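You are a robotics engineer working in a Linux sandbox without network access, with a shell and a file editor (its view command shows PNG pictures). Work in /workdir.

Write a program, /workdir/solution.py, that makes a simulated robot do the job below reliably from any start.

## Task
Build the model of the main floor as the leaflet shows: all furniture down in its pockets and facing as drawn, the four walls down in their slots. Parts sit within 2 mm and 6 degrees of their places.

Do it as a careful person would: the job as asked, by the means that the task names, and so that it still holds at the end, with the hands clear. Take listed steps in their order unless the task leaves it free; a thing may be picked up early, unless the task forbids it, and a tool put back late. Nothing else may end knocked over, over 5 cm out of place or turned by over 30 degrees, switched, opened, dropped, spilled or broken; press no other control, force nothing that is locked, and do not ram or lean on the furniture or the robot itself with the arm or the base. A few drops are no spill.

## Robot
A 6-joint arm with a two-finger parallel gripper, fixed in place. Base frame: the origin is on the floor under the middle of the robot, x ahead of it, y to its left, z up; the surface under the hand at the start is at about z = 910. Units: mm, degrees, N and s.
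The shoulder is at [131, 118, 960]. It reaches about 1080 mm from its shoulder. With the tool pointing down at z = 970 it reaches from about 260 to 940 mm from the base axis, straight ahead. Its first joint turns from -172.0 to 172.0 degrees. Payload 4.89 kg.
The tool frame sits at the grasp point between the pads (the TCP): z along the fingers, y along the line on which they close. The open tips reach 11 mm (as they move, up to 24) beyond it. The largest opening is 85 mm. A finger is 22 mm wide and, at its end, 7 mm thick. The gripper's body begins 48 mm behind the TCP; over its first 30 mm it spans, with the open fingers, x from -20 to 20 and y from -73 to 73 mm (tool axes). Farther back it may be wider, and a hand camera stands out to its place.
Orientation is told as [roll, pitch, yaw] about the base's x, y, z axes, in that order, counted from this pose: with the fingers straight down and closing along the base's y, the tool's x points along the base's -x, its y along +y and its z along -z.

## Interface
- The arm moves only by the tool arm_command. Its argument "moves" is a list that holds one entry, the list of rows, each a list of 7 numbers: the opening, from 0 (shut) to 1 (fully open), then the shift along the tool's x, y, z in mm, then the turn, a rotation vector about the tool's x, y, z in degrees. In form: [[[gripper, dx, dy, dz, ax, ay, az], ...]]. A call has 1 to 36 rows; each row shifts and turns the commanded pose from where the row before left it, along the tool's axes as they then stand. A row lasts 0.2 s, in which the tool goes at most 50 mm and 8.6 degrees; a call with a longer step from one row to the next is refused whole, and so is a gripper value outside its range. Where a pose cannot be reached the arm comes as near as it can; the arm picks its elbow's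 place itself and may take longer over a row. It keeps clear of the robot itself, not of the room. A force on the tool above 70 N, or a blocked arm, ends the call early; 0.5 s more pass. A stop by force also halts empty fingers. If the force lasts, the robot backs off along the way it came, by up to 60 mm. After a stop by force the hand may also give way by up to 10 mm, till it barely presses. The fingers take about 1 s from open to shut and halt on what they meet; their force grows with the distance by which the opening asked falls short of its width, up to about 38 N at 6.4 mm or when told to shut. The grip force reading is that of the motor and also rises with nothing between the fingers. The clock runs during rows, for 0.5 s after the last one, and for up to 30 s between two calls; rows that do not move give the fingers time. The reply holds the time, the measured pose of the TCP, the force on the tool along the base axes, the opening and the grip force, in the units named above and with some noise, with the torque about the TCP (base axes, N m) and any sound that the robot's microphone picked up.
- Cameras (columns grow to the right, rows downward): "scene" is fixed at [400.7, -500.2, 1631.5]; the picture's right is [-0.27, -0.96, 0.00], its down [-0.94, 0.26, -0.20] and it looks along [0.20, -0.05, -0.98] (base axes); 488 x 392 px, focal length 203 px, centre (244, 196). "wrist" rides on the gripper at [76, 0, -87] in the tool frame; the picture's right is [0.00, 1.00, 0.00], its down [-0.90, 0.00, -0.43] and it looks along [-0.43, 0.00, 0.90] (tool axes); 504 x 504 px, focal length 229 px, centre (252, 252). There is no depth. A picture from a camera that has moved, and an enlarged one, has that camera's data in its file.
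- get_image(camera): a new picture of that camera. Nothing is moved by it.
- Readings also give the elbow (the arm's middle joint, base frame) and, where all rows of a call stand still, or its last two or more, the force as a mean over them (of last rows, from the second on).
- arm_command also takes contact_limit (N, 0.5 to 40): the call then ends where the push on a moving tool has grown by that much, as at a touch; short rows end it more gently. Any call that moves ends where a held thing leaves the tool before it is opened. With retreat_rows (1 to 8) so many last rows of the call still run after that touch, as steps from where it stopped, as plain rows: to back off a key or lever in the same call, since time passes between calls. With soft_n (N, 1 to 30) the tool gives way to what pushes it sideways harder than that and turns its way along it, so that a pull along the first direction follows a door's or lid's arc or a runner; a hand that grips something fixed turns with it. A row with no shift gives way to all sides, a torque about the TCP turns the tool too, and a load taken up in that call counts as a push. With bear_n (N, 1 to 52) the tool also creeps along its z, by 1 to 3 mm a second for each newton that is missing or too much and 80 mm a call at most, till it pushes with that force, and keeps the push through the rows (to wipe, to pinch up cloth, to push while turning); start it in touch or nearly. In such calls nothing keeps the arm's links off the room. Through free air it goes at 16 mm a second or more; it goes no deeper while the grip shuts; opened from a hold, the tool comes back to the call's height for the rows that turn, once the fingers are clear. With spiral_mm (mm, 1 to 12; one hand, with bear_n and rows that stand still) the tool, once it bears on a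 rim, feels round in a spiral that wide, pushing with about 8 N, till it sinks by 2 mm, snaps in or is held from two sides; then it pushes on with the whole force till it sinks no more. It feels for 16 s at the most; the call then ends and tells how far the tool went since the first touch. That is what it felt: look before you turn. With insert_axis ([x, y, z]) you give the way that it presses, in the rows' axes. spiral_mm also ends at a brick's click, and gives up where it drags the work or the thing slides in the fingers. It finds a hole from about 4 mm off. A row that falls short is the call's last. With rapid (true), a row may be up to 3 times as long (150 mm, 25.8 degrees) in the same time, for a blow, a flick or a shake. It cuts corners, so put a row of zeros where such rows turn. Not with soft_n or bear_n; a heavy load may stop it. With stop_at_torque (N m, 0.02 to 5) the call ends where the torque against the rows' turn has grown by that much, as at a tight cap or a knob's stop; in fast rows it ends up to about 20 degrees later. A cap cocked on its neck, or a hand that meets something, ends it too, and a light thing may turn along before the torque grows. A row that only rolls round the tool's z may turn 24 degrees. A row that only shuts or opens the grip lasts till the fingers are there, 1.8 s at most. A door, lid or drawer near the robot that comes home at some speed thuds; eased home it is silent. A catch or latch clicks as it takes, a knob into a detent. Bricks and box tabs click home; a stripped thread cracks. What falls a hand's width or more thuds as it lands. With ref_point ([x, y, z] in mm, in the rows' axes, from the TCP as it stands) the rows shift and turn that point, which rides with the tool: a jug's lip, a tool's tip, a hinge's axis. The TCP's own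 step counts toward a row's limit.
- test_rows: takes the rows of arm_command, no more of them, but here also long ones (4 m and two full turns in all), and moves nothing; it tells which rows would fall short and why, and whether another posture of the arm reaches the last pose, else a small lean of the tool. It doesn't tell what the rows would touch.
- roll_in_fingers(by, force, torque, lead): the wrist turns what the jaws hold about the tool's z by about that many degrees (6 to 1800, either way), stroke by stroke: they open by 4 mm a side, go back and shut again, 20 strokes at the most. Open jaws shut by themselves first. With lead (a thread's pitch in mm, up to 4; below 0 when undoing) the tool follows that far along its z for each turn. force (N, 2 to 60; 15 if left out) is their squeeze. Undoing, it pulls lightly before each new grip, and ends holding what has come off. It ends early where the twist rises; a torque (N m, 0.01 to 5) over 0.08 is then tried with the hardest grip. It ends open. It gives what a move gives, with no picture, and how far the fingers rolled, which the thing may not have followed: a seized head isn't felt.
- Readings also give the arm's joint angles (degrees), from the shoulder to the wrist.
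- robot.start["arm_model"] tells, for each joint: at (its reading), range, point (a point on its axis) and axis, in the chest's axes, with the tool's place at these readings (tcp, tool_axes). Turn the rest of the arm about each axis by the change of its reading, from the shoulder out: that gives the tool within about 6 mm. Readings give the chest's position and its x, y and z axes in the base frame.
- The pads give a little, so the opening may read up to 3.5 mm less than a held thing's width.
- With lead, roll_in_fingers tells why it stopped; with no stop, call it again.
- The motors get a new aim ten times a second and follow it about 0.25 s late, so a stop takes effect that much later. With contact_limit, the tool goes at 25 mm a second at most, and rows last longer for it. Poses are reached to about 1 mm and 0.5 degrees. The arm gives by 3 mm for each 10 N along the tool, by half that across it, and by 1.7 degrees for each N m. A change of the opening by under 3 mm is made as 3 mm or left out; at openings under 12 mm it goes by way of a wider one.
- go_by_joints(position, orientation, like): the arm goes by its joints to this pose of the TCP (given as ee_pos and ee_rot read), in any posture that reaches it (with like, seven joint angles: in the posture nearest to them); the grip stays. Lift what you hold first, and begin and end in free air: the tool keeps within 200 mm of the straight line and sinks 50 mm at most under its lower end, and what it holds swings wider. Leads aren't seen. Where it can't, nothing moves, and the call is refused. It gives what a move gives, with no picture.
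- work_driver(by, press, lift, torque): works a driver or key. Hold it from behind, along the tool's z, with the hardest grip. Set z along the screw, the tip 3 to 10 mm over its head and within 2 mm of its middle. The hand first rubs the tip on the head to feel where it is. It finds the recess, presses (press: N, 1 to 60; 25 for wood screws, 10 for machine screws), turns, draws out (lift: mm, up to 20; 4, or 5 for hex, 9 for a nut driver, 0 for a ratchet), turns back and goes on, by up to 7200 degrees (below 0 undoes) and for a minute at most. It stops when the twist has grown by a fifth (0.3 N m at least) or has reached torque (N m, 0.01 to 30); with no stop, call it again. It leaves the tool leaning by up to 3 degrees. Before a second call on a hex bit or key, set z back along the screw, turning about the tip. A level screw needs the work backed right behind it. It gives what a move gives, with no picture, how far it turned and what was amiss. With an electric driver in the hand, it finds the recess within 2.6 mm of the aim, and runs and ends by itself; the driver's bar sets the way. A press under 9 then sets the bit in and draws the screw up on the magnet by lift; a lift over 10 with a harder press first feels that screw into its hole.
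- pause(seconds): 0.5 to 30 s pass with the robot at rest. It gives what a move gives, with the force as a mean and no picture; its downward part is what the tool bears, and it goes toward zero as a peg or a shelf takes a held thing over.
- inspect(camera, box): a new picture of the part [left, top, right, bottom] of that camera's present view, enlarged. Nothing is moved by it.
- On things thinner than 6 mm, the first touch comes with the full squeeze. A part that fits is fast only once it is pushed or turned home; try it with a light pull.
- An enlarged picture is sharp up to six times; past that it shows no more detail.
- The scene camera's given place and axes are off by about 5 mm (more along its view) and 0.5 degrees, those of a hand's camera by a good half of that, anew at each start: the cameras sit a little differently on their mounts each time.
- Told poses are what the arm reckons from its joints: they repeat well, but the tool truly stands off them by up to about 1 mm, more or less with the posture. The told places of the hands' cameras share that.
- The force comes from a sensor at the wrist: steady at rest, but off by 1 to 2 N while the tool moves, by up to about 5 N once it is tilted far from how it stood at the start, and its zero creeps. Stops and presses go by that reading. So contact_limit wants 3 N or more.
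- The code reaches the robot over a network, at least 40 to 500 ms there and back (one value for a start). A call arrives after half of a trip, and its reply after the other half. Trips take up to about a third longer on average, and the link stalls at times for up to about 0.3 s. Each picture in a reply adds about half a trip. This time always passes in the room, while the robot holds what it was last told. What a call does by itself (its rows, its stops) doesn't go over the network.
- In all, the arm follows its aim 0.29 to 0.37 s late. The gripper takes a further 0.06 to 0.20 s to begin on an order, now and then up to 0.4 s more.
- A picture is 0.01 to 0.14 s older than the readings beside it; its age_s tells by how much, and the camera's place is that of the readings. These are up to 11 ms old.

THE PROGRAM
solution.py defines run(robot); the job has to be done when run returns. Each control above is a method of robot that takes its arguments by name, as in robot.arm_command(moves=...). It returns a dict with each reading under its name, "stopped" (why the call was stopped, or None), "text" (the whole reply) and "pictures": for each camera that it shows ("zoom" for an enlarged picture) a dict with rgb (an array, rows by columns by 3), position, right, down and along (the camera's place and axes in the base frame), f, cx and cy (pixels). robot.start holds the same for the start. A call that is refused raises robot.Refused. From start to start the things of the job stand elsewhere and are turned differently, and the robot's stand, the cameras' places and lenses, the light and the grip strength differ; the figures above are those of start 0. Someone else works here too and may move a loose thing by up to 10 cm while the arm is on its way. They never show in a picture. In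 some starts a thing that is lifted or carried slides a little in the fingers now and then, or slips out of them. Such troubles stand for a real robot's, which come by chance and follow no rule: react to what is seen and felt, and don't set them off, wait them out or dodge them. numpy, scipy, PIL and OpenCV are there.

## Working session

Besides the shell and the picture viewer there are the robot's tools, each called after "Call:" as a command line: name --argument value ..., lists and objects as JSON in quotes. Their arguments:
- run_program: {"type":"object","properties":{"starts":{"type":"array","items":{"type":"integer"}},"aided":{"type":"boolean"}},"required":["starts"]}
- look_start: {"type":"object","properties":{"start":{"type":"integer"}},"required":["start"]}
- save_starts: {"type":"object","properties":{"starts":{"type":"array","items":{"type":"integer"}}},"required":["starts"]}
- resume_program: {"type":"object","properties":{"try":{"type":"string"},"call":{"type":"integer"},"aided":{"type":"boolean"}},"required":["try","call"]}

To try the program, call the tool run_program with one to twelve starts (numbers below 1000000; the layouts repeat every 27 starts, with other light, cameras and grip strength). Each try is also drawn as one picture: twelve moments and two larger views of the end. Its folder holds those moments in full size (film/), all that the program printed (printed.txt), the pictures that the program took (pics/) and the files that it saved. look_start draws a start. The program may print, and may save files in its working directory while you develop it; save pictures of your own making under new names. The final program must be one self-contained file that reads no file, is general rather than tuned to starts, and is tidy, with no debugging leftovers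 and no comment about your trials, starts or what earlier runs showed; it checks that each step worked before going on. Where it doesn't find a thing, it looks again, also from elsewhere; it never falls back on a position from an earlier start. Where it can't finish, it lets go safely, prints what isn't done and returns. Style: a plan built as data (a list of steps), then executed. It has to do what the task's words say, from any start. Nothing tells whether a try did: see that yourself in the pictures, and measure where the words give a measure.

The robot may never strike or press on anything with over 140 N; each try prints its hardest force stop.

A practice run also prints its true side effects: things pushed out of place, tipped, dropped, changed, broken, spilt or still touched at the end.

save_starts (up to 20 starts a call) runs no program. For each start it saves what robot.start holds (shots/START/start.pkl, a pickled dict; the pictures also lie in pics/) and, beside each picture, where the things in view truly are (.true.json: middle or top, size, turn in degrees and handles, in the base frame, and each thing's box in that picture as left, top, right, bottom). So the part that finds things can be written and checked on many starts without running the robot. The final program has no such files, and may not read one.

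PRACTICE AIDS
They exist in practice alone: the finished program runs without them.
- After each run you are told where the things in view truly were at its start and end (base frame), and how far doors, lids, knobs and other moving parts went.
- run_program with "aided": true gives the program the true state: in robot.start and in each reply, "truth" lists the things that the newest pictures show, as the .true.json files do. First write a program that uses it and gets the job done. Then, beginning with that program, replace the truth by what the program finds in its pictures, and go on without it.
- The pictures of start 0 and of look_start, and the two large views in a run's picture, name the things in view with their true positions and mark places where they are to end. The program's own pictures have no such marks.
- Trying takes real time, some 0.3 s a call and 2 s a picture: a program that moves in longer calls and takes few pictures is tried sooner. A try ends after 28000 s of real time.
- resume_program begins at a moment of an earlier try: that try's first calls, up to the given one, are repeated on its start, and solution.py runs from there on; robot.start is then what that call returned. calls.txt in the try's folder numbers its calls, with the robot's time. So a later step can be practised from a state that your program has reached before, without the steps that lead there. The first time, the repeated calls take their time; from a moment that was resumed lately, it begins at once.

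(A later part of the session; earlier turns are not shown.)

```bash
cd /workdir && cat src/00* src/10_geometry.py src/20_shape.py src/30_models.py 2>/dev/null
```

```text
"""Builds the model of the main floor as its leaflet shows.

The hand's camera finds every part by matching a model of it to the pictures.
Each part is then picked up, lined up over its pocket by eye, set down by feel
and checked. Lengths are in mm, angles in degrees, poses are 4 x 4 matrices in
the robot's base frame unless a name says otherwise.
"""
import collections
import contextlib
import functools
import itertools
from dataclasses import dataclass, field

import cv2
import numpy as np
from numpy.linalg import inv, norm
from scipy import ndimage
from scipy.optimize import least_squares
from scipy.sparse import csgraph
from scipy.spatial import ConvexHull
from scipy.spatial.transform import Rotation

# ---------------------------------------------------------------- geometry

X, Y, Z = np.eye(3)


def pose(rotation=np.eye(3), position=(0, 0, 0)):
    m = np.eye(4)
    m[:3, :3], m[:3, 3] = rotation, position
    return m


def shift(x=0.0, y=0.0, z=0.0):
    return pose(position=(x, y, z))


def turn(axis, degrees=1.0):
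    return pose(cv2.Rodrigues(np.radians(degrees) * np.asarray(axis, float))[0])


def flat_pose(x, y, z, yaw):
    return shift(x, y, z) @ turn(Z, yaw)


def to_pose(vector):
    """The pose with this shift and rotation vector (six numbers)."""
    return shift(*vector[:3]) @ turn(vector[3:])


def to_vector(m):
    return np.r_[m[:3, 3], Rotation.from_matrix(m[:3, :3]).as_rotvec(degrees=True)]


def turn_about(point, axis, degrees):
    return shift(*point) @ turn(axis, degrees) @ shift(*-point)


def apply(m, points):
    return np.asarray(points) @ m[:3, :3].T + m[:3, 3]


def unit(v):
    return v / (norm(v, axis=-1, keepdims=True) + 1e-12)


def bearing(v):
    return np.degrees(np.arctan2(v[1], v[0]))


def heading(degrees):
    return np.array([np.cos(np.radians(degrees)), np.sin(np.radians(degrees)), 0.0])


def gap(a, b):
    """Distance and angle between two poses."""
    d = to_vector(inv(a) @ b)
    return norm(d[:3]), norm(d[3:])


def blend(a, b, t):
    d = to_vector(inv(a) @ b)
    return a @ to_pose(d * t)


def spaced(lo, hi, step):
    """Middles of equal pieces of lo..hi, none longer than step."""
    n = max(1, int(np.ceil((hi - lo) / step)))
    return lo + (np.arange(n) + 0.5) * (hi - lo) / n


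def lattice(*axes):
    return np.stack(np.meshgrid(*axes, indexing="ij"), -1).reshape(-1, len(axes))


# ------------------------------------------------------------------ shapes

BOX, POST, HOLE = range(3)


def box(x0, x1, y0, y1, z0, z1, colour, top=None, bevel=0.0):
    return BOX, (x0, y0, z0), (x1, y1, z1), colour, top or colour, bevel


def post(x, y, radius, z0, z1, colour, top=None):
    return POST, (x - radius, y - radius, z0), (x + radius, y + radius, z1), colour, top or colour, 0.0


def hole(x0, x1, y0, y1, z0, z1, colour, floor):
    return HOLE, (x0, y0, z0), (x1, y1, z1), colour, floor, 0.0


class Shape:
    """A body of boxes and upright posts, less holes, with its foot at z = 0."""

    def __init__(self, *pieces):
        self.pieces = pieces
        kind, lo, hi, side, top, bevel = zip(*pieces)
        self.kind, self.bevel = np.array(kind), np.array(bevel)
        self.lo, self.hi = np.array(lo, float), np.array(hi, float)
        self.colours = np.array([side, top], float)
        solid = self.kind != HOLE
        self.bounds = np.array([self.lo[solid].min(0), self.hi[solid].max(0)])
        self.centre = self.bounds.mean(0)
        self.radius = norm(self.bounds[1] - self.centre)
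        self.corners = lattice(*self.bounds.T)
        self._edges = {}

    def grown(self, margin):
        return [(kind, np.subtract(lo, margin), np.add(hi, margin), *more) for kind, lo, hi, *more in self.pieces]

    def cast(self, origin, rays):
        """Depth of the first hit of each ray (inf for none) and its face: 3 * piece + axis."""
        rays = np.where(abs(rays) < 1e-9, 1e-9, rays).T
        a = (self.lo - origin).T[:, :, None] / rays[:, None]
        b = (self.hi - origin).T[:, :, None] / rays[:, None]
        near, far = np.minimum(a, b), np.maximum(a, b)
        posts = self.kind == POST
        if posts.any():
            middle = (self.lo + self.hi)[posts, :2] / 2 - origin[:2]
            radius = (self.hi - self.lo)[posts, :1] / 2
            square = rays[0] ** 2 + rays[1] ** 2
            closest = middle @ rays[:2] / square
            half = closest ** 2 - ((middle ** 2).sum(1, keepdims=True) - radius ** 2) / square
            half = np.sign(half) * np.sqrt(abs(half))
            near[:2, posts], far[:2, posts] = closest - half, closest + half
        enter, leave = near.max(0), far.min(0)
        holes = np.flatnonzero(self.kind == HOLE)
        hit = np.where((enter < leave) & (enter > 0), enter, np.inf)
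        hit[holes] = np.inf
        each = np.arange(rays.shape[1])
        piece = hit.argmin(0)
        depth, face = hit[piece, each], 3 * piece + near[:, piece, each].argmax(0)
        for _ in range(2 if len(holes) else 0):
            inside = (enter[holes] < depth) & (depth < leave[holes])
            piece, sinks = holes[inside.argmax(0)], inside.any(0)
            depth = np.where(sinks, leave[piece, each], depth)
            face = np.where(sinks, 3 * piece + far[:, piece, each].argmin(0), face)
        return depth, face

    def edges(self, step, eye=None):
        """Points on the edges, their directions and their pieces; with eye, posts' outlines too."""
        if step not in self._edges:
            self._edges[step] = self._fixed_edges(step)
        rows = [self._edges[step]]
        for i in np.flatnonzero(self.kind == POST) if eye is not None else ():
            middle, radius = (self.lo[i] + self.hi[i]) / 2, (self.hi[i, 0] - self.lo[i, 0]) / 2
            away = max(norm((eye - middle)[:2]), radius)
            for side in (-1, 1):
                angle = bearing(eye - middle) + side * np.degrees(np.arccos(radius / away))
                x, y, _ = middle + radius * heading(angle)
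                rows.append([[x, y, z, *Z, i] for z in spaced(self.lo[i, 2], self.hi[i, 2], step)])
        rows = np.vstack(rows)
        return rows[:, :3], rows[:, 3:6], rows[:, 6].astype(int)

    def _fixed_edges(self, step):
        rows = []
        for i, (lo, hi) in enumerate(zip(self.lo, self.hi)):
            if self.kind[i] == POST:
                radius = (hi[0] - lo[0]) / 2
                for angle, z in lattice(spaced(0, 360, np.degrees(step / radius)), (lo[2], hi[2])):
                    x, y, _ = (lo + hi) / 2 + radius * heading(angle)
                    rows.append([x, y, z, *heading(angle + 90), i])
                continue
            for axis in np.flatnonzero(hi - lo > 1.5):
                spans = [(a, b) if b - a > 0.25 else ((a + b) / 2,) for a, b in zip(lo, hi)]
                finer = min(step, max((hi - lo)[axis] / 6, 1.0))
                spans[axis] = spaced(lo[axis] + self.bevel[i], hi[axis] - self.bevel[i], finer)
                rows += [[*p, *np.eye(3)[axis], i] for p in lattice(*spans)]
        return np.array(rows)

    def distance(self, points):
        """Distance of points from the solid pieces; below zero inside."""
        solid = self.kind != HOLE
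        middle, half = (self.lo + self.hi)[solid] / 2, (self.hi - self.lo)[solid] / 2
        offset = points[:, None] - middle
        out = abs(offset) - half
        posts = self.kind[solid] == POST
        out[:, posts, 0] = norm(offset[:, posts, :2], axis=2) - half[posts, 0]
        out[:, posts, 1] = -1e3
        return (norm(np.maximum(out, 0), axis=2) + np.minimum(out.max(2), 0)).min(1)



# ------------------------------------------------- the kit and its leaflet

# Colours are ratios to the table top's red, green and blue, for sides and for tops.
METAL, METAL_TOP = (0.66, 0.66, 0.67), (1.00, 1.02, 1.04)
WOOD, WOOD_TOP = (0.52, 0.46, 0.38), (0.72, 0.64, 0.54)
WALNUT, WALNUT_TOP = (0.36, 0.32, 0.29), (0.66, 0.56, 0.50)
FLOOR, FLOOR_TOP = (0.50, 0.45, 0.38), (0.90, 0.82, 0.69)
CREAM, CREAM_TOP = (0.88, 0.87, 0.84), (1.14, 1.12, 1.07)
STONE, STONE_TOP = (0.62, 0.63, 0.64), (0.87, 0.88, 0.89)
CLOTH, CLOTH_TOP = (0.36, 0.36, 0.35), (0.48, 0.49, 0.49)
GLASS, GLASS_TOP = (0.75, 0.89, 0.97), (0.97, 1.14, 1.23)
PLASTER, PLASTER_TOP = (0.95, 0.93, 0.89), (1.24, 1.22, 1.18)
FELT, SLOT, BLACK = (0.35, 0.35, 0.36), (0.20, 0.17, 0.16), (0.33, 0.34, 0.34)
RUG, AMBER, WHITE = (1.02, 1.02, 1.01), (1.13, 0.94, 0.64), (1.08, 1.09, 1.09)

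TABLE_HEIGHT, WALL_HEIGHT, LEAFLET_HEIGHT = 910.0, 128.0, 270.0
INK = 0.002         # thickness given to prints
PLAY = 0.35         # between a part and each side of its pocket
BASE_TOP, POCKET_DEPTH, SLOT_DEPTH, REST_DEPTH = 20.0, 6.0, 12.0, 14.0


@dataclass(eq=False)
class Kind:
    """A kind of thing. Its front faces its own -y."""
    name: str
    shape: Shape
    grips: tuple = ()       # (x, y, z, the axis on which the fingers close, width)
    same: tuple = (0,)      # turns after which it looks just the same
    alike: tuple = (180,)   # turns after which it looks nearly the same
    feet: int = 1           # how many of its first pieces go into the base
    rest: "Kind" = None     # the stand in which it comes
    stance: np.ndarray = field(default_factory=pose)    # how it stands over the table


def plinth(length, depth, side=WOOD, top=WOOD_TOP):
    return box(-length / 2, length / 2, -depth / 2, depth / 2, 0, 6, side, top)


def front_print(x0, x1, z0, z1, y, colour, layer=1):
    return box(x0, x1, y - layer * INK, y, z0, z1, colour)


def window(x0, x1, z0, z1):
    return [front_print(x0, x1, z0, z1, y, GLASS) for y in (-3.3, 3.3)]


def wall(name, length, *prints, same=(0,), alike=(180,)):
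    half, foot = length / 2, 0.35 * length
    rest = Kind("wall rest", Shape(box(-foot, foot, -27, 27, 0, 6, WOOD, WOOD_TOP),
                                   box(-foot, foot, -27, -3.4, 6, 20, WOOD, WOOD_TOP),
                                   box(-foot, foot, 3.4, 27, 6, 20, WOOD, WOOD_TOP)))
    shape = Shape(box(-half, half, -3, 3, 0, 122, PLASTER, PLASTER_TOP), *prints)
    grips = [(x, 0, 105, Y, 6) for x in (0, -20, 20, -40, 40)]
    return Kind(name, shape, grips, same, alike, rest=rest, stance=shift(z=6))


SINK = Kind("sink counter", Shape(
    plinth(102, 24), box(-51, 51, -12, 12, 6, 40, CREAM), box(-51, 51, -12, 12, 40, 42.1, STONE, STONE_TOP),
    box(-16, 8, -8, 6, 42.1, 42.5, METAL, METAL_TOP), post(-4, 9, 1, 42, 51, METAL)),
    [(x, 0, 30, Y, 24) for x in (0, -18, 18, -36, 36)])
RANGE = Kind("range", Shape(
    plinth(64, 24), box(-32, -12, -12, 12, 6, 40, CREAM), box(18, 32, -12, 12, 6, 40, CREAM),
    box(-32, -12, -12, 12, 40, 42.1, STONE, STONE_TOP), box(18, 32, -12, 12, 40, 42.1, STONE, STONE_TOP),
    box(-12, 18, -12, 12, 6, 42, METAL, METAL_TOP), box(-11, 17, -11, 9, 42, 42.3, BLACK),
    box(-12, 18, 9, 12, 42, 51, METAL, METAL_TOP), front_print(-8, 14, 18, 32.5, -12.2, BLACK)),
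    [(x, 0, 30, Y, 24) for x in (3, -15, 18)] + [(0, 0, 30, X, 64)])
FRIDGE = Kind("fridge", Shape(
    plinth(34, 30), box(-17, 17, -13.5, 15, 6, 75, METAL, METAL_TOP, 1),
    front_print(-12.5, -5.5, 42, 56, -13.7, BLACK), front_print(-2.5, -1.7, 8, 73, -13.7, BLACK),
    post(-4.2, -14.4, 0.7, 30, 64.5, METAL), post(-0.2, -14.4, 0.7, 30, 64.5, METAL)),
    [(0, 0.7, 58, X, 34), (0, 0.7, 66, X, 34), (0, 0, 58, Y, 30)], alike=(90, 180, 270))
ISLAND = Kind("island", Shape(
    plinth(72, 46), box(-34, 34, -4, 22, 6, 40, CREAM), box(-36, 36, -13, 23, 39.9, 42.2, STONE, STONE_TOP),
    *[post(x, -16, r, z0, z1, BLACK) for x in (-20, 0, 20) for r, z0, z1 in ((5.3, 6, 30), (6, 30, 32))]),
    [(0, 5, 32, X, 72), (0, 5, 43, Y, 36), (-20, 5, 43, Y, 36), (20, 5, 43, Y, 36)])
DINING = Kind("dining table", Shape(
    plinth(24, 24), post(0, 0, 24, 27.8, 36.1, WALNUT, WALNUT_TOP), post(0, 0, 8.9, 6, 6.1, BLACK),
    post(0, 0, 4.5, 6, 28, BLACK)),
    [(0, 0, 30, heading(a), 48) for a in range(0, 180, 15)], (0, 90, 180, 270), range(10, 90, 10))
CHAIR = Kind("chair", Shape(
    plinth(20, 20), box(-10, 10, -10, 10, 17, 25.5, CREAM, CREAM_TOP, 1),
    box(-10, 10, 5.5, 10, 25, 42, CREAM, CREAM_TOP, 1),
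    *[box(x - 1.4, x + 1.4, y - 1.4, y + 1.4, 6, 17, BLACK) for x in (-8, 8) for y in (-8, 8)]),
    [(0, 0, 23, X, 20), (0, 0, 23, Y, 20)], alike=(90, 180, 270))
LAMP = Kind("lamp table", Shape(
    plinth(18, 18), box(-9, 9, -9, 9, 6, 24, METAL, STONE_TOP, 0.4), post(0, 0, 3, 24, 37, METAL),
    post(0, 0, 7, 37, 47, AMBER)),
    [(0, 0, 22, X, 18), (0, 0, 22, Y, 18)], (0, 90, 180, 270), (22, 45, 67))
COFFEE = Kind("coffee table", Shape(
    plinth(36, 22, METAL, METAL), box(-18, 18, -11, 11, 19.6, 22, METAL, GLASS_TOP),
    box(-18, 18, -11, 11, 11, 13, METAL),
    *[box(x - 1.5, x + 1.5, y - 1.5, y + 1.5, 6, 20, METAL) for x in (-16.5, 16.5) for y in (-9.5, 9.5)]),
    [(0, 0, 20, Y, 22), (0, 0, 20, X, 36)], (0, 180), ())
SOFA = Kind("sofa", Shape(
    box(-61, 61, 10, 46, 0, 6, WOOD, WOOD_TOP), box(27, 61, -46, 46, 0, 6, WOOD, WOOD_TOP),
    *[box(*span, CLOTH, CLOTH_TOP, 1) for span in (
        (-61, 61, 10, 46, 6, 24.5), (27, 61, -46, 10, 6, 24.5), (-61, 61, 38, 46, 24.5, 37),
        (53, 61, -46, 38, 24.5, 37), (-61, -55, 10, 38, 24.5, 33.5), (27, 53, -46, -40, 24.5, 33.5))],
    *[box(x - 7, x + 7, 33, 38, 24.5, 38, CREAM, CREAM_TOP, 1.5) for x in (-46, -30, 43)]),
    [(8, 28, 21, Y, 36), (-8, 28, 21, Y, 36), (44, -8, 21, X, 34), (-24, 28, 21, Y, 36), (44, -24, 21, X, 34)],
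    alike=(), feet=2)
WIDE_WALL = wall("wide window wall", 132, *window(-32, 32, 62, 102), same=(0, 180), alike=())
THREE_WALL = wall("three window wall", 132, *window(-51, -29, 81, 101), *window(-11, 11, 81, 101),
                  *window(29, 51, 81, 101), same=(0, 180), alike=())
CUPBOARD_WALL = wall("cupboard wall", 136, front_print(-67, 28, 68, 106, -3.2, WHITE),
                     front_print(32, 66, 86, 110, -3.2, WHITE), front_print(-18, 12, 68, 84, -3.2, BLACK, 2))
MIRROR_WALL = wall("mirror wall", 258, front_print(29, 103, 56, 83, -3.2, METAL),
                   front_print(32, 101, 58, 80, -3.2, GLASS, 2))


@dataclass(eq=False)
class Step:
    """One part of the leaflet's steps, and its place in the base's own frame."""
    number: int
    kind: Kind
    x: float
    y: float
    yaw: float

    @property
    def depth(self):
        return SLOT_DEPTH if self.kind.rest else POCKET_DEPTH

    @property
    def place(self):
        return flat_pose(self.x, self.y, BASE_TOP - self.depth, self.yaw)

    def holes(self):
        shape, colours = self.kind.shape, (SLOT, SLOT) if self.kind.rest else (FLOOR, FELT)
        for lo, hi in zip(shape.lo[:self.kind.feet], shape.hi):
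            (x0, y0, z), (x1, y1, _) = np.sort(apply(self.place, [lo, hi]), axis=0)
            yield hole(x0 - PLAY, x1 + PLAY, y0 - PLAY, y1 + PLAY, z + 0.2, BASE_TOP + 3 * INK, *colours)


PLAN = [
    Step(2, FRIDGE, -87, 54, 0),
    Step(2, RANGE, -140, 57, 0),
    Step(2, SINK, -188, 18, 90),
    Step(2, ISLAND, -100, -29, 0),
    Step(3, DINING, 8, 1, 0),
    Step(3, CHAIR, 8, 41, 0),
    Step(3, CHAIR, -32, 1, 90),
    Step(3, CHAIR, 48, 1, -90),
    Step(3, CHAIR, 8, -39, 180),
    Step(4, LAMP, 62, 55, 0),
    Step(4, SOFA, 139, 23, 0),
    Step(4, COFFEE, 118, -1, 0),
    Step(5, MIRROR_WALL, 71, 75, 0),
    Step(5, CUPBOARD_WALL, -132, 75, 0),
    Step(5, WIDE_WALL, -206, 3, 90),
    Step(5, THREE_WALL, 206, 3, -90),
]

BASE = Kind("base", Shape(
    box(-218, 218, -87, 87, 0, BASE_TOP, WALNUT, WALNUT_TOP),
    box(-201, 201, -65, 71.5, BASE_TOP, BASE_TOP + INK, FLOOR_TOP),
    box(68, 190, -41, 29, BASE_TOP, BASE_TOP + 2 * INK, RUG),
    *[h for step in PLAN for h in step.holes()]))
LEAFLET = Kind("leaflet", Shape(box(-210, 210, 0, 3, 0, 297, WHITE)), alike=(), stance=shift(z=7) @ turn(X, -30))
LEAFLET_DRAWINGS = (    # left, right, bottom, top and darkness
    (-195, 78, 275, 295, 0.4), (-85, 185, 142, 185, 0.3), (-190, -107, 175, 205, 0.7), (-72, -18, 170, 218, 0.6),
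    (135, 185, 185, 213, 0.7), (58, 187, 121, 136, 0.4), (-192, -105, 35, 82, 0.45), (-85, 42, 42, 100, 0.65),
    (62, 200, 35, 91, 0.7))


def family(kind):
    """The kinds that can be told from this one only by their prints."""
    short_walls = (WIDE_WALL, THREE_WALL, CUPBOARD_WALL)
    return short_walls if kind in short_walls else (kind,)
```

```bash
cd /workdir && cat src/40_match.py src/45_calib.py src/50_search.py
```

```text
# ------------------------------------------------- matching models to pictures

TO_HUE = np.array([[1 / 3, 1, 0], [1 / 3, -1, 1], [1 / 3, 0, -1]], np.float32)
TABLE_SPREAD = np.array([0.25, 0.035, 0.035])
HALTON = (np.arange(1, 2001)[:, None] * np.sqrt([2, 3, 5, 7, 11, 13])) % 1 * 2 - 1


class View:
    """A picture, the pose of its camera, and the shapes of the hand that stand in it."""

    def __init__(self, picture, camera, hand=()):
        self.camera, self.hand = camera, list(hand)
        self.f, self.middle = picture["f"], np.array([picture["cx"], picture["cy"]])
        self.rgb = picture["rgb"]
        self.size = np.array(self.rgb.shape[1::-1])
        smooth = cv2.GaussianBlur(self.rgb.astype(np.float32), (0, 0), 0.7)
        self.tone = np.log(smooth + 12)
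        self.slopes = [cv2.Sobel(smooth, -1, *d, scale=1 / 8) for d in ((1, 0), (0, 1))]
        relative = np.hypot(*self.slopes) / (smooth + 12)
        self.grain = max(2.5 * np.percentile(norm(relative, axis=2), 35), 0.012)

    @property
    def eye(self):
        return self.camera[:3, 3]

    def pixels(self):
        return lattice(np.arange(self.size[1]), np.arange(self.size[0]))[:, ::-1] + 0.5

    def enlarge(self, image):
        return cv2.resize(image.astype(np.float32), tuple(self.size), interpolation=cv2.INTER_LINEAR)

    def coarse(self):
        """On a coarse grid: the tone, where the hand is not, and where the rays meet the table's level."""
        size = self.size // 8
        pixels = (lattice(np.arange(size[1]), np.arange(size[0]))[:, ::-1] + 0.5) * self.size / size
        rays = self.rays(pixels)
        spots = self.eye + rays * ((TABLE_HEIGHT - self.eye[2]) / np.minimum(rays[:, 2], -1e-3))[:, None]
        free = ndimage.minimum_filter((self.cast(self.hand, pixels)[1] < 0).reshape(size[::-1]), 3)
        return cv2.resize(self.tone, tuple(size), interpolation=cv2.INTER_AREA), free, spots.reshape(*size[::-1], 3)

    def hue(self):
        """Lightness, redness and yellowness of each pixel, against the bare table around it."""
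        tone, free, spots = self.coarse
        tone = tone @ TO_HUE
        out = norm(spots[..., :2] - SHOULDER[:2], axis=2)
        plain = np.exp(-(np.hypot(*np.gradient(tone[..., 0])) / 0.04) ** 2)
        likely = (free * plain * np.where((out > 320) & (out < 1050), 1, 0.02) + 1e-6)[..., None]
        some = tone.reshape(-1, 3)[::7]
        votes = np.exp(-(((some[:, None] - some) / TABLE_SPREAD) ** 2).sum(2)) @ likely.ravel()[::7]
        table = some[np.argmax(votes * np.exp(some[:, 0] - 4 * some[:, 2]))]
        for width in (14, 7):
            weight = likely * np.exp(-(((tone - table) / TABLE_SPREAD) ** 2).sum(2, keepdims=True))
            total, share = (ndimage.gaussian_filter(a, (width, width, 0)) for a in (weight * tone, weight))
            table = (total + 0.02 * table) / (share + 0.02)
        return self.tone @ TO_HUE - self.enlarge(table)

    def project(self, points):
        local = (points - self.eye) @ self.camera[:3, :3]
        depth = np.maximum(local[..., 2], 1.0)
        return self.middle + self.f * local[..., :2] / depth[..., None], depth

    def rays(self, pixels):
        return np.c_[(pixels - self.middle) / self.f, np.ones(len(pixels))] @ self.camera[:3, :3].T

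    def holds(self, pixels, margin=2):
        return ((pixels > margin) & (pixels < self.size - margin)).all(-1)

    def read(self, image, pixels):
        """Values of an image at these places, which may lie between its pixels."""
        flat = (pixels - 0.5).astype(np.float32).reshape(-1, pixels.shape[-2], 2)
        values = cv2.remap(image, flat, None, cv2.INTER_LINEAR, borderMode=cv2.BORDER_REPLICATE)
        return values.reshape(pixels.shape[:-1] + image.shape[2:])

    def cast(self, bodies, pixels):
        """For each pixel: depth, number of the body (-1: none), its face and its colour."""
        rays = self.rays(pixels)
        depth, body = np.full(len(rays), np.inf), np.full(len(rays), -1)
        face, colour = np.zeros(len(rays), int), np.ones((len(rays), 3))
        ways = unit(rays)
        for i, (shape, where) in enumerate(bodies):
            centre = apply(where, shape.centre) - self.eye
            near = np.flatnonzero(centre @ centre - (ways @ centre) ** 2 < shape.radius ** 2)
            if len(near):
                rotation = where[:3, :3]
                d, f = shape.cast((self.eye - where[:3, 3]) @ rotation, rays[near] @ rotation)
                first = d < depth[near]
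                at = near[first]
                depth[at], body[at], face[at] = d[first], i, f[first]
                colour[at] = shape.colours[(abs(rotation[2, f[first] % 3]) > 0.7).astype(int), f[first] // 3]
        return depth, body, face, colour


class Outline:
    """The points at which a shape's edges should show in a view, and what the picture has there."""

    def __init__(self, view, shape, where, others=(), step=1.5):
        self.view = view
        points, ways, pieces = shape.edges(step, apply(inv(where), view.eye))
        points, ways = apply(where, points), ways @ where[:3, :3].T
        pixels, depth = view.project(points)
        along = view.project(points + 0.1 * ways)[0] - pixels
        keep = view.holds(pixels, 3) & (norm(along, axis=1) * depth / view.f > 0.02)
        points, ways, pieces, pixels, depth, along = (
            a[keep] for a in (points, ways, pieces, pixels, depth, along))
        across = unit(along) @ [[0, 1], [-1, 0]]
        bodies = [(shape, where), *others, *view.hand]
        probes = pixels + np.array([-0.1, 0.1, -2.0, 2.0])[:, None, None] * across
        hit, body, face, colour = (a.reshape(4, len(points), *a.shape[1:])
                                   for a in view.cast(bodies, probes.reshape(-1, 2)))
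        hit = np.minimum(hit, 1e4)
        label = body * 3 + face % 3 + 1000 * colour.sum(2)
        shows = (hit[:2].min(0) > depth - 0.5) & (abs(hit[:2] - depth).min(0) < 2.5)
        jump = abs(hit[0] - hit[1]) > 2.5
        is_edge = jump | (label[0] != label[1])
        free = (body[:2] == 0).any(0) & (body < len(bodies) - len(view.hand)).all(0)
        keep = shows & is_edge & free
        outward = np.where(hit[0] < hit[1], 1.0, -1.0)
        plane = unit(np.cross(ways, points - view.eye))
        plane *= np.sign((plane @ view.camera[:3, :2] * across).sum(1))[:, None]
        rounding = shape.bevel[pieces] * (abs(plane @ where[:3, :3]).sum(1) - 1) * jump
        self.points = (points - plane * (outward * rounding)[:, None])[keep]
        self.pixels, self.depth = view.project(self.points)
        self.across, self.ways = across[keep], ways[keep]
        self.pieces = pieces[keep]
        step_in_tone = np.log(colour[1] / colour[0]).mean(1)[keep]
        self.sign = np.sign(step_in_tone) * (abs(step_in_tone) > 0.5)
        lone = (label[0] == label[2]) & (label[1] == label[3])
        sharp = jump | (shape.bevel[pieces] == 0)
        self.weight = (np.where(lone, 1.0, 0.15) * np.where(sharp, 1.0, 0.2))[keep]

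    def jacobian(self, frame):
        """Pixels by which each point moves across its edge for mm and degrees in a frame."""
        view = self.view
        slant = (self.across * (self.pixels - view.middle)).sum(1) / view.f
        push = np.c_[self.across, -slant] @ view.camera[:3, :3].T @ frame[:3, :3]
        push *= (view.f / self.depth)[:, None]
        return np.c_[push, np.radians(np.cross(apply(inv(frame), self.points), push))]

    def profiles(self, offsets):
        """Slope of the picture across the edge at these offsets, and how clear it is (0 to 1)."""
        view, n = self.view, self.across[:, None]
        at = self.pixels[:, None] + offsets[:, None] * n
        gx, gy = (view.read(s, at) for s in view.slopes)
        normal, sideways = gx * n[..., :1] + gy * n[..., 1:], gy * n[..., :1] - gx * n[..., 1:]
        slope = np.sqrt(np.maximum((normal ** 2).sum(2) - 3 * (sideways ** 2).sum(2), 0))
        strongest = ndimage.maximum_filter1d(slope, 1 + 2 * int(2.6 / (offsets[1] - offsets[0])))
        slope *= (normal.sum(2) * self.sign[:, None] >= 0) & view.holds(at, 1)
        contrast = (slope / np.exp(view.read(view.tone, at).mean(2))) ** 2
        no_halo = np.clip(2.5 * slope / (strongest + 1e-6) - 0.4, 0, 1)
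        return slope, no_halo * contrast / (contrast + view.grain ** 2)

    def peaks(self, reach):
        """Offset of the nearest clear edge in the picture, and how clear it is."""
        offsets = np.arange(-reach - 2.5, reach + 2.6, 0.5)
        slope, clear, offsets = (a[..., 4:-4] for a in (*self.profiles(offsets), offsets))
        left, top, right = slope[:, :-2], slope[:, 1:-1], slope[:, 2:]
        worth = ((top >= left) & (top > right)) * clear[:, 1:-1]
        best = (worth * top ** 0.3 / (1 + (offsets[1:-1] / reach) ** 2)).argmax(1)
        left, top, right, worth = (a[np.arange(len(best)), best] for a in (left, top, right, worth))
        fine = 0.25 * (right - left) / np.maximum(2 * top - left - right, 1e-6)
        return offsets[best + 1] + np.clip(fine, -0.25, 0.25), worth


@dataclass
class Match:
    """A pose found in pictures: the share of its edges that show, and its information matrix."""
    pose: np.ndarray
    support: float = 0.0
    count: float = 0.0
    information: np.ndarray = field(default_factory=lambda: np.zeros((6, 6)))

    @property
    def evidence(self):
        """Edges that show count for the pose, and edges that should show but do not count against it."""
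        return self.count * (self.support - 0.35)


def align(views, shape, where, spread, others=(), frame=None, step=1.5, rounds=4, search=True):
    """Fits a pose to the views. It may stray by about spread (mm, degrees) along a frame's axes."""
    frame = pose(position=apply(where, shape.centre)) if frame is None else frame
    spread = np.asarray(spread, float)
    change = np.zeros(6)

    def moved():
        return frame @ to_pose(change * spread) @ inv(frame) @ where

    def outlines():
        found = [Outline(v, shape, moved(), others, step) for v in views]
        found = [o for o in found if len(o.points)]
        return found, [o.jacobian(frame) * spread for o in found]

    for width in ((1.5, 0.4) if search else ()):
        found, jacobians = outlines()
        change += best_change(found, jacobians, width) if found else 0
    match = Match(where)
    for i in range(rounds):
        found, jacobians = outlines()
        if not found:
            return match
        offset, clear = np.hstack([o.peaks(3.0 if i < rounds / 2 else 2.0) for o in found])
        weight, jacobian = np.hstack([o.weight for o in found]), np.vstack(jacobians)
        more = np.zeros(6)
        for tolerance in (1.5, 1.0, 0.7, 0.6):
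            misfit = offset - jacobian @ more
            trust = weight * clear / (1 + (misfit / tolerance) ** 2) ** 2
            information = jacobian.T @ (jacobian * trust[:, None])
            more = np.linalg.solve(information + np.eye(6), jacobian.T @ (trust * offset) - change)
        change += more
        support = weight @ (clear * np.exp(-(misfit / 1.3) ** 2)) / weight.sum()
        scale = np.maximum(spread, 1e-9)
        match = Match(moved(), support, weight.sum(), information / np.outer(scale, scale))
        if i and abs(jacobian @ more).max() < 0.3:
            break
    return match


def best_change(outlines, jacobians, width):
    """Among changes of up to width spreads, the one that lays most edges on edges of the picture."""
    tables = []
    for outline, jacobian in zip(outlines, jacobians):
        reach = int(min(1.3 * width * norm(jacobian, axis=1).max(), 60)) + 3
        clear = outline.profiles(np.arange(-reach, reach + 1.0))[1]
        clear -= 0.6 * ndimage.uniform_filter1d(clear, 11, axis=1)
        tables.append((clear * outline.weight[:, None], reach, jacobian.astype(np.float32)))
    best = np.zeros(6)
    for zoom, count in ((1.0, 1200), (0.3, 300), (0.1, 200)):
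        tries = np.vstack([best, best + zoom * width * HALTON[:count]]).astype(np.float32)
        total = 0
        for clear, reach, jacobian in tables:
            soft = ndimage.gaussian_filter1d(clear, max(0.7, 0.08 * zoom * reach), axis=1)
            at = np.clip(jacobian @ tries.T + (reach + 0.5), 0, 2 * reach).astype(int)
            total = total + np.take_along_axis(soft, at, 1).sum(0)
        best = tries[np.argmax(total)].astype(float)
    return best



def calibrate(views, where):
    """From views of the base: the camera's true pose on the hand, the base's pose and how well it fits."""
    told, values = [view.camera for view in views], np.zeros(10)

    def base(x):
        return where @ flat_pose(*x[6:])

    def misfits(x):
        rows = [x[:3] / 3, x[3:6] / 0.3, x[8:9] / 3]
        for camera, seen, whiten in sightings:
            rows.append(whiten @ to_vector(inv(camera @ to_pose(x[:6]) @ seen) @ base(x) @ shift(z=BASE_TOP)))
        return np.hstack(rows)

    for spread in ((4, 4, 5, 0, 0, 0.7), (1, 1, 1, 0.1, 0.1, 0.2)):
        sightings, supports = [], []
        for view, camera in zip(views, told):
            view.camera = camera @ to_pose(values[:6])
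            match = Match(base(values))
            for search, loose in ((True, spread), (False, (2, 2, 3, 0.5, 0.5, 0.3))):
                match = align([view], BASE.shape, match.pose, loose, frame=match.pose @ shift(z=BASE_TOP),
                              step=2.5, search=search)
            doubt = inv(match.information + 1e-3 * np.eye(6)) + np.diag([0.25] * 3 + [0.04] * 3) ** 2
            seen = inv(view.camera) @ match.pose @ shift(z=BASE_TOP)
            sightings.append((camera, seen, inv(np.linalg.cholesky(doubt))))
            supports.append(match.support)
        values = least_squares(misfits, values, loss="cauchy", f_scale=2).x
    for view, camera in zip(views, told):
        view.camera = camera @ to_pose(values[:6])
    return to_pose(values[:6]), base(values), np.median(supports)


# ------------------------------------------------------ searching the table

def likeness(hue, colour, loose=1.0):
    """How well hues agree with a colour, from 0 to 1."""
    wanted = np.log(colour).astype(np.float32) @ TO_HUE
    spread = np.array([0.17 * loose, 0.03, 0.035], np.float32) + 0.17 * abs(wanted)
    return 1 / (1 + 0.5 * (((hue - wanted) / spread) ** 2).sum(-1)) ** 2


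@functools.cache
def stances(kind):
    """The ways in which a kind can rest on a level top, upright first."""
    if kind.rest:
        return [kind.stance]
    hull, balls = ConvexHull(kind.shape.edges(2.0)[0]), balls_of(kind.shape)
    weight = np.average(balls[:, :3], axis=0, weights=balls[:, 3] ** 3)
    found = [kind.stance]
    for corners, (*normal, offset) in zip(hull.points[hull.simplices], hull.equations):
        shares = np.linalg.lstsq(np.c_[(corners[1:] - corners[0]).T, normal], weight - corners[0], rcond=None)[0][:2]
        known = max((stance @ turn(Z, angle))[2, :3] @ np.negative(normal) for stance in found for angle in kind.same)
        if shares.min() >= 0 and shares.sum() <= 1 and known < 0.93:
            lying = pose(Rotation.align_vectors([-Z], [normal])[0].as_matrix())
            found.append(shift(*apply(lying, weight) * (-1, -1, 0) - offset * Z) @ lying)
    return found


@functools.cache
def pattern(kind, way_up):
    """What shows of a kind from above: (x, y, z, direction) on its flat edges, and (x, y, z, colour) on its tops."""
    stance = stances(kind)[way_up]
    bodies = [(kind.shape, stance)] + ([(kind.rest.shape, pose())] if kind.rest else [])
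    middle, radius = apply(stance, kind.shape.centre), kind.shape.radius + 15
    blank = dict(rgb=np.zeros((120, 120, 3), np.uint8), f=60 * 2000 / radius, cx=60, cy=60)
    edges = []
    for azimuth in (45, 135, 225, 315, None):
        lean = pose() if azimuth is None else turn(heading(azimuth), 18)
        view = View(blank, shift(*middle) @ lean @ shift(z=2000) @ DOWN)
        for body in bodies:
            found = Outline(view, *body, [other for other in bodies if other is not body], radius / 25)
            edges += [(*p, bearing(w)) for p, w in zip(found.points, found.ways) if abs(w[2]) < 0.6]
    depth, body, _, colour = view.cast(bodies, view.pixels)
    inner = ndimage.binary_erosion((body >= 0).reshape(120, 120), iterations=2).ravel()
    tops = np.c_[view.eye + view.rays(view.pixels[inner]) * depth[inner, None], colour[inner]]
    return [rows[(len(rows) * (HALTON[:count, 0] + 1) / 2).astype(int)]
            for rows, count in ((np.array(edges), 60), (tops, 30))]


class Chart:
    """Views laid onto level planes over a part of the table: what lies in a plane agrees between them."""

    def __init__(self, views, frame, half, cell):
        self.corner, self.cell = frame @ shift(-half[0], -half[1]), cell
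        self.size = tuple(int(2 * h / cell) + 1 for h in half)
        self.sheets, self.layers = [(view, self.features(view)) for view in views], {}

    def features(self, view):
        """For each pixel, times its weight: hue, clearness of an edge by its doubled direction, and one."""
        gx, gy = (slope / np.exp(view.tone) for slope in view.slopes)
        gx, gy = (g - cv2.GaussianBlur(g, (0, 0), 4) for g in (gx, gy))
        xx, xy, yy = (gx * gx).sum(2), (gx * gy).sum(2), (gy * gy).sum(2)
        strength, angle = xx + yy, np.arctan2(2 * xy, xx - yy).ravel() / 2
        strength *= np.clip(2 * strength / (ndimage.maximum_filter(strength, 5) + 1e-9), 0, 1) ** 2
        clear = cv2.dilate(strength / (strength + view.grain ** 2), np.ones((2, 2))).ravel()
        across = np.c_[np.cos(angle), np.sin(angle)]
        slant = (across * (view.pixels - view.middle)).sum(1) / view.f
        normal = np.c_[across, -slant] @ view.camera[:3, :3].T @ self.corner[:3, :2]
        doubled = 2 * np.arctan2(normal[:, 0], -normal[:, 1])
        steep = np.maximum(-unit(view.rays(view.pixels))[:, 2], 0)
        scale = (view.eye[2] - self.corner[2, 3]) / view.f
        weight = view.enlarge(view.coarse[1]).ravel() * steep ** 3 / max(scale / self.cell, 0.4)
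        sheet = np.c_[view.hue.reshape(-1, 3), clear * np.cos(doubled), clear * np.sin(doubled), np.ones(len(clear))]
        sheet = (sheet * weight[:, None]).astype(np.float32).reshape(*view.rgb.shape[:2], 6)
        blur = 0.5 * self.cell / scale
        gain = np.array([1, 1, 1, max(blur, 1), max(blur, 1), 1], np.float32)
        return cv2.GaussianBlur(sheet, (0, 0), blur) * gain

    def layer(self, height):
        """The mean of the views' features in the plane so far above the table."""
        height = 2 * self.cell * round(height / 2 / self.cell)
        if height not in self.layers:
            total = np.zeros((*self.size[::-1], 6), np.float32)
            for view, sheet in self.sheets:
                plane = (inv(view.camera) @ self.corner @ shift(z=height))[:3, [0, 1, 3]] * (self.cell, self.cell, 1)
                to_pixels = np.c_[np.eye(3)[:, :2] * view.f, np.r_[view.middle - 0.5, 1]] @ plane
                ahead = np.add.outer(np.arange(self.size[1]) * plane[2, 1], np.arange(self.size[0]) * plane[2, 0])
                flat = cv2.warpPerspective(sheet, to_pixels, self.size, flags=cv2.INTER_LINEAR | cv2.WARP_INVERSE_MAP)
                total += flat * (ahead + plane[2, 2] > 0)[..., None]
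            self.layers[height] = np.ascontiguousarray((total / (total[..., 5:] + 0.05)).transpose(2, 0, 1))
        return self.layers[height]

    def spots(self):
        return apply(self.corner, lattice(*(np.arange(n) * self.cell for n in self.size[::-1]), [0])[:, [1, 0, 2]])

    def proposals(self, kind, way_up=0):
        """The poses at which a kind shows in one of its stances, the best first."""
        edges, tops = pattern(kind, way_up)
        radius = norm(edges[:, :2], axis=1).max()
        pad = int(max(radius, norm(tops[:, :2], axis=1).max()) / self.cell) + 2
        padded = functools.cache(lambda height, channel: np.pad(self.layer(height)[channel], pad))
        agreeing = functools.cache(lambda height, *colour: np.pad(
            likeness(self.layer(height)[:3].transpose(1, 2, 0), colour) * self.layer(height)[5], pad))
        period = 360 if way_up else 360 / len(kind.same)
        best, best_yaw = np.zeros((2, *self.size[::-1]), np.float32)

        def add(total, image, factor, x, y):
            i, j = np.round(apply(turn(Z, yaw), (x, y, 0))[:2] / self.cell).astype(int) + pad
            cv2.scaleAdd(image[j:j + self.size[1], i:i + self.size[0]], factor, total, dst=total)

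        for yaw in spaced(0, period, min(12, np.degrees(1.8 * self.cell / radius))):
            edge, colour = np.zeros((2, *best.shape), np.float32)
            for x, y, z, way in edges:
                for channel, factor in enumerate(heading(2 * (way + yaw))[:2], 3):
                    add(edge, padded(round(z), channel), factor / len(edges), x, y)
            for x, y, z, *tint in tops:
                add(colour, agreeing(round(z), *tint), 1 / len(tops), x, y)
            score = np.maximum(edge, 0) * (colour + 0.15)
            best_yaw[score > best] = yaw
            best = np.maximum(best, score)
        peaks = np.flatnonzero((best == ndimage.maximum_filter(best, 7)) & (best > 0.01))
        peaks = peaks[np.argsort(-best.ravel()[peaks])][:300]
        return [shift(*self.spots[i]) @ turn(Z, bearing(self.corner[:, 0]) + best_yaw.ravel()[i])
                @ stances(kind)[way_up] for i in peaks]


def clashes(shape, where, bodies, depth=3.0):
    """Whether a shape would reach so deep into one of the bodies."""
    return room_for(carried(where[None], balls_of(shape)), bodies, 1.0)[0] < -depth


def best_views(views, shape, where, others, count):
    """The views that show most of a shape, and most finely."""
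    points = apply(where, shape.edges(shape.radius / 3)[0])

    def worth(view):
        pixels, depth = view.project(points)
        shown = view.holds(pixels).mean()
        return shown and shown * (1 - hidden(points, view.eye, [*others, *view.hand])) * view.f / depth.mean()

    worths = np.array([worth(view) for view in views])
    return [views[i] for i in np.argsort(-worths)[:count] if worths[i] > 0.25 * worths.max()]


def hidden(points, eye, bodies):
    """The share of these points that the bodies hide from the eye."""
    covered = np.zeros(len(points), bool)
    for shape, where in bodies:
        covered |= shape.cast(apply(inv(where), eye), (points - eye) @ where[:3, :3])[0] < 0.99
    return covered.mean()


def colour_fit(views, shape, where, others):
    """How well a shape's colours agree with the views, from 0 to 1; each colour counts by the root of its area."""
    agreements, tints = [np.zeros(0)], [np.zeros(0)]
    for view in views:
        corners = view.project(apply(where, shape.corners))[0]
        lo, hi = np.clip([corners.min(0), corners.max(0)], 1, view.size - 1)
        pixels = lo + (hi - lo) * (HALTON[:900, :2] + 1) / 2
        _, body, face, colour = view.cast([(shape, where), *others, *view.hand], pixels)
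        own = body == 0
        if own.any():
            upward = abs(where[2, face[own] % 3]) > 0.7
            seen = view.read(view.hue, pixels[own])
            agreements.append(np.where(upward, likeness(seen, colour[own]), likeness(seen, colour[own], 1.7)))
            tints.append(colour[own].sum(1))
    _, group, sizes = np.unique(np.hstack(tints), return_inverse=True, return_counts=True)
    weight = 1 / np.sqrt(sizes[group] + 10)
    return weight @ np.hstack(agreements) / (weight.sum() + 1e-9)


def spot_leaflet(views, ahead, level):
    """The pose in which the leaflet's drawings agree best with the views, and their correlation there."""
    x, z = lattice(spaced(-210, 210, 5), spaced(0, 297, 5)).T
    dark = np.max([((x0 < x) & (x < x1) & (z0 < z) & (z < z1)) * d for x0, x1, z0, z1, d in LEAFLET_DRAWINGS], axis=0)
    x, z, dark = (a.reshape(21, 4, 15, 4).mean((1, 3)).ravel() for a in (x, z, dark))
    points = apply(LEAFLET.stance, np.c_[x, 0 * x, z])
    darks = [cv2.GaussianBlur(-view.tone.mean(2), (0, 0), view.f / 130) for view in views]

    def agreement(around, out, facing):
        spots = apply(flat_pose(0, 0, level, facing - 90), points)
        spots = spots + (SHOULDER * (1, 1, 0) + np.array([out * heading(angle) for angle in around]))[:, None]
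        total = share = 0
        for view, image in zip(views, darks):
            pixels = view.project(spots)[0]
            shown = view.holds(pixels) + 1e-6
            a, b = (v - np.average(v, 1, shown)[:, None] for v in (view.read(image, pixels), dark + 0 * shown))
            total += (shown * a * b).sum(1) / np.sqrt((shown * (a * a + 0.01)).sum(1) * (shown * b * b).sum(1) + 1)\
                * shown.mean(1)
            share += shown.mean(1)
        return max(zip(total / (share + 0.5), around, itertools.repeat(out), itertools.repeat(facing)))

    best = max(agreement(ahead + np.arange(-60, 60, 1.2), out, ahead + facing)
               for out in range(550, 1300, 22) for facing in range(-45, 46, 15))
    for zoom in (1, 0.4):
        _, around, out, facing = best
        best = max(agreement(around + zoom * np.linspace(-2, 2, 9), out + zoom * more, facing + zoom * turned)
                   for more in range(-24, 25, 8) for turned in range(-12, 13, 3))
    score, around, out, facing = best
    return flat_pose(*about_axis(around, out, level), facing - 90) @ LEAFLET.stance, score


def spot_edge(view, ahead):
    """Direction and distance of the table's near edge, seen from the arm's first axis, and how clear it is."""
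    _, free, spots = view.coarse
    table = cv2.resize(likeness(view.hue, (1, 1, 1)), free.shape[::-1], interpolation=cv2.INTER_AREA)
    near = free & (norm(spots[..., :2] - view.eye[:2], axis=2) < 450)
    table, spots, best = table[near], spots[near] - SHOULDER, []
    distances = np.arange(150, 420, 3)
    for towards in ahead + np.arange(-35, 36):
        beyond = spots @ heading(towards) - distances[:, None]
        inside, outside = (((side * beyond > 0) & (side * beyond < 40)) for side in (1, -1))
        step = inside @ table / (inside.sum(1) + 10) - (outside @ table + 10) / (outside.sum(1) + 10)
        best.append((step.max(), towards, distances[step.argmax()]))
    clear, towards, distance = max(best)
    return towards, distance, clear
```

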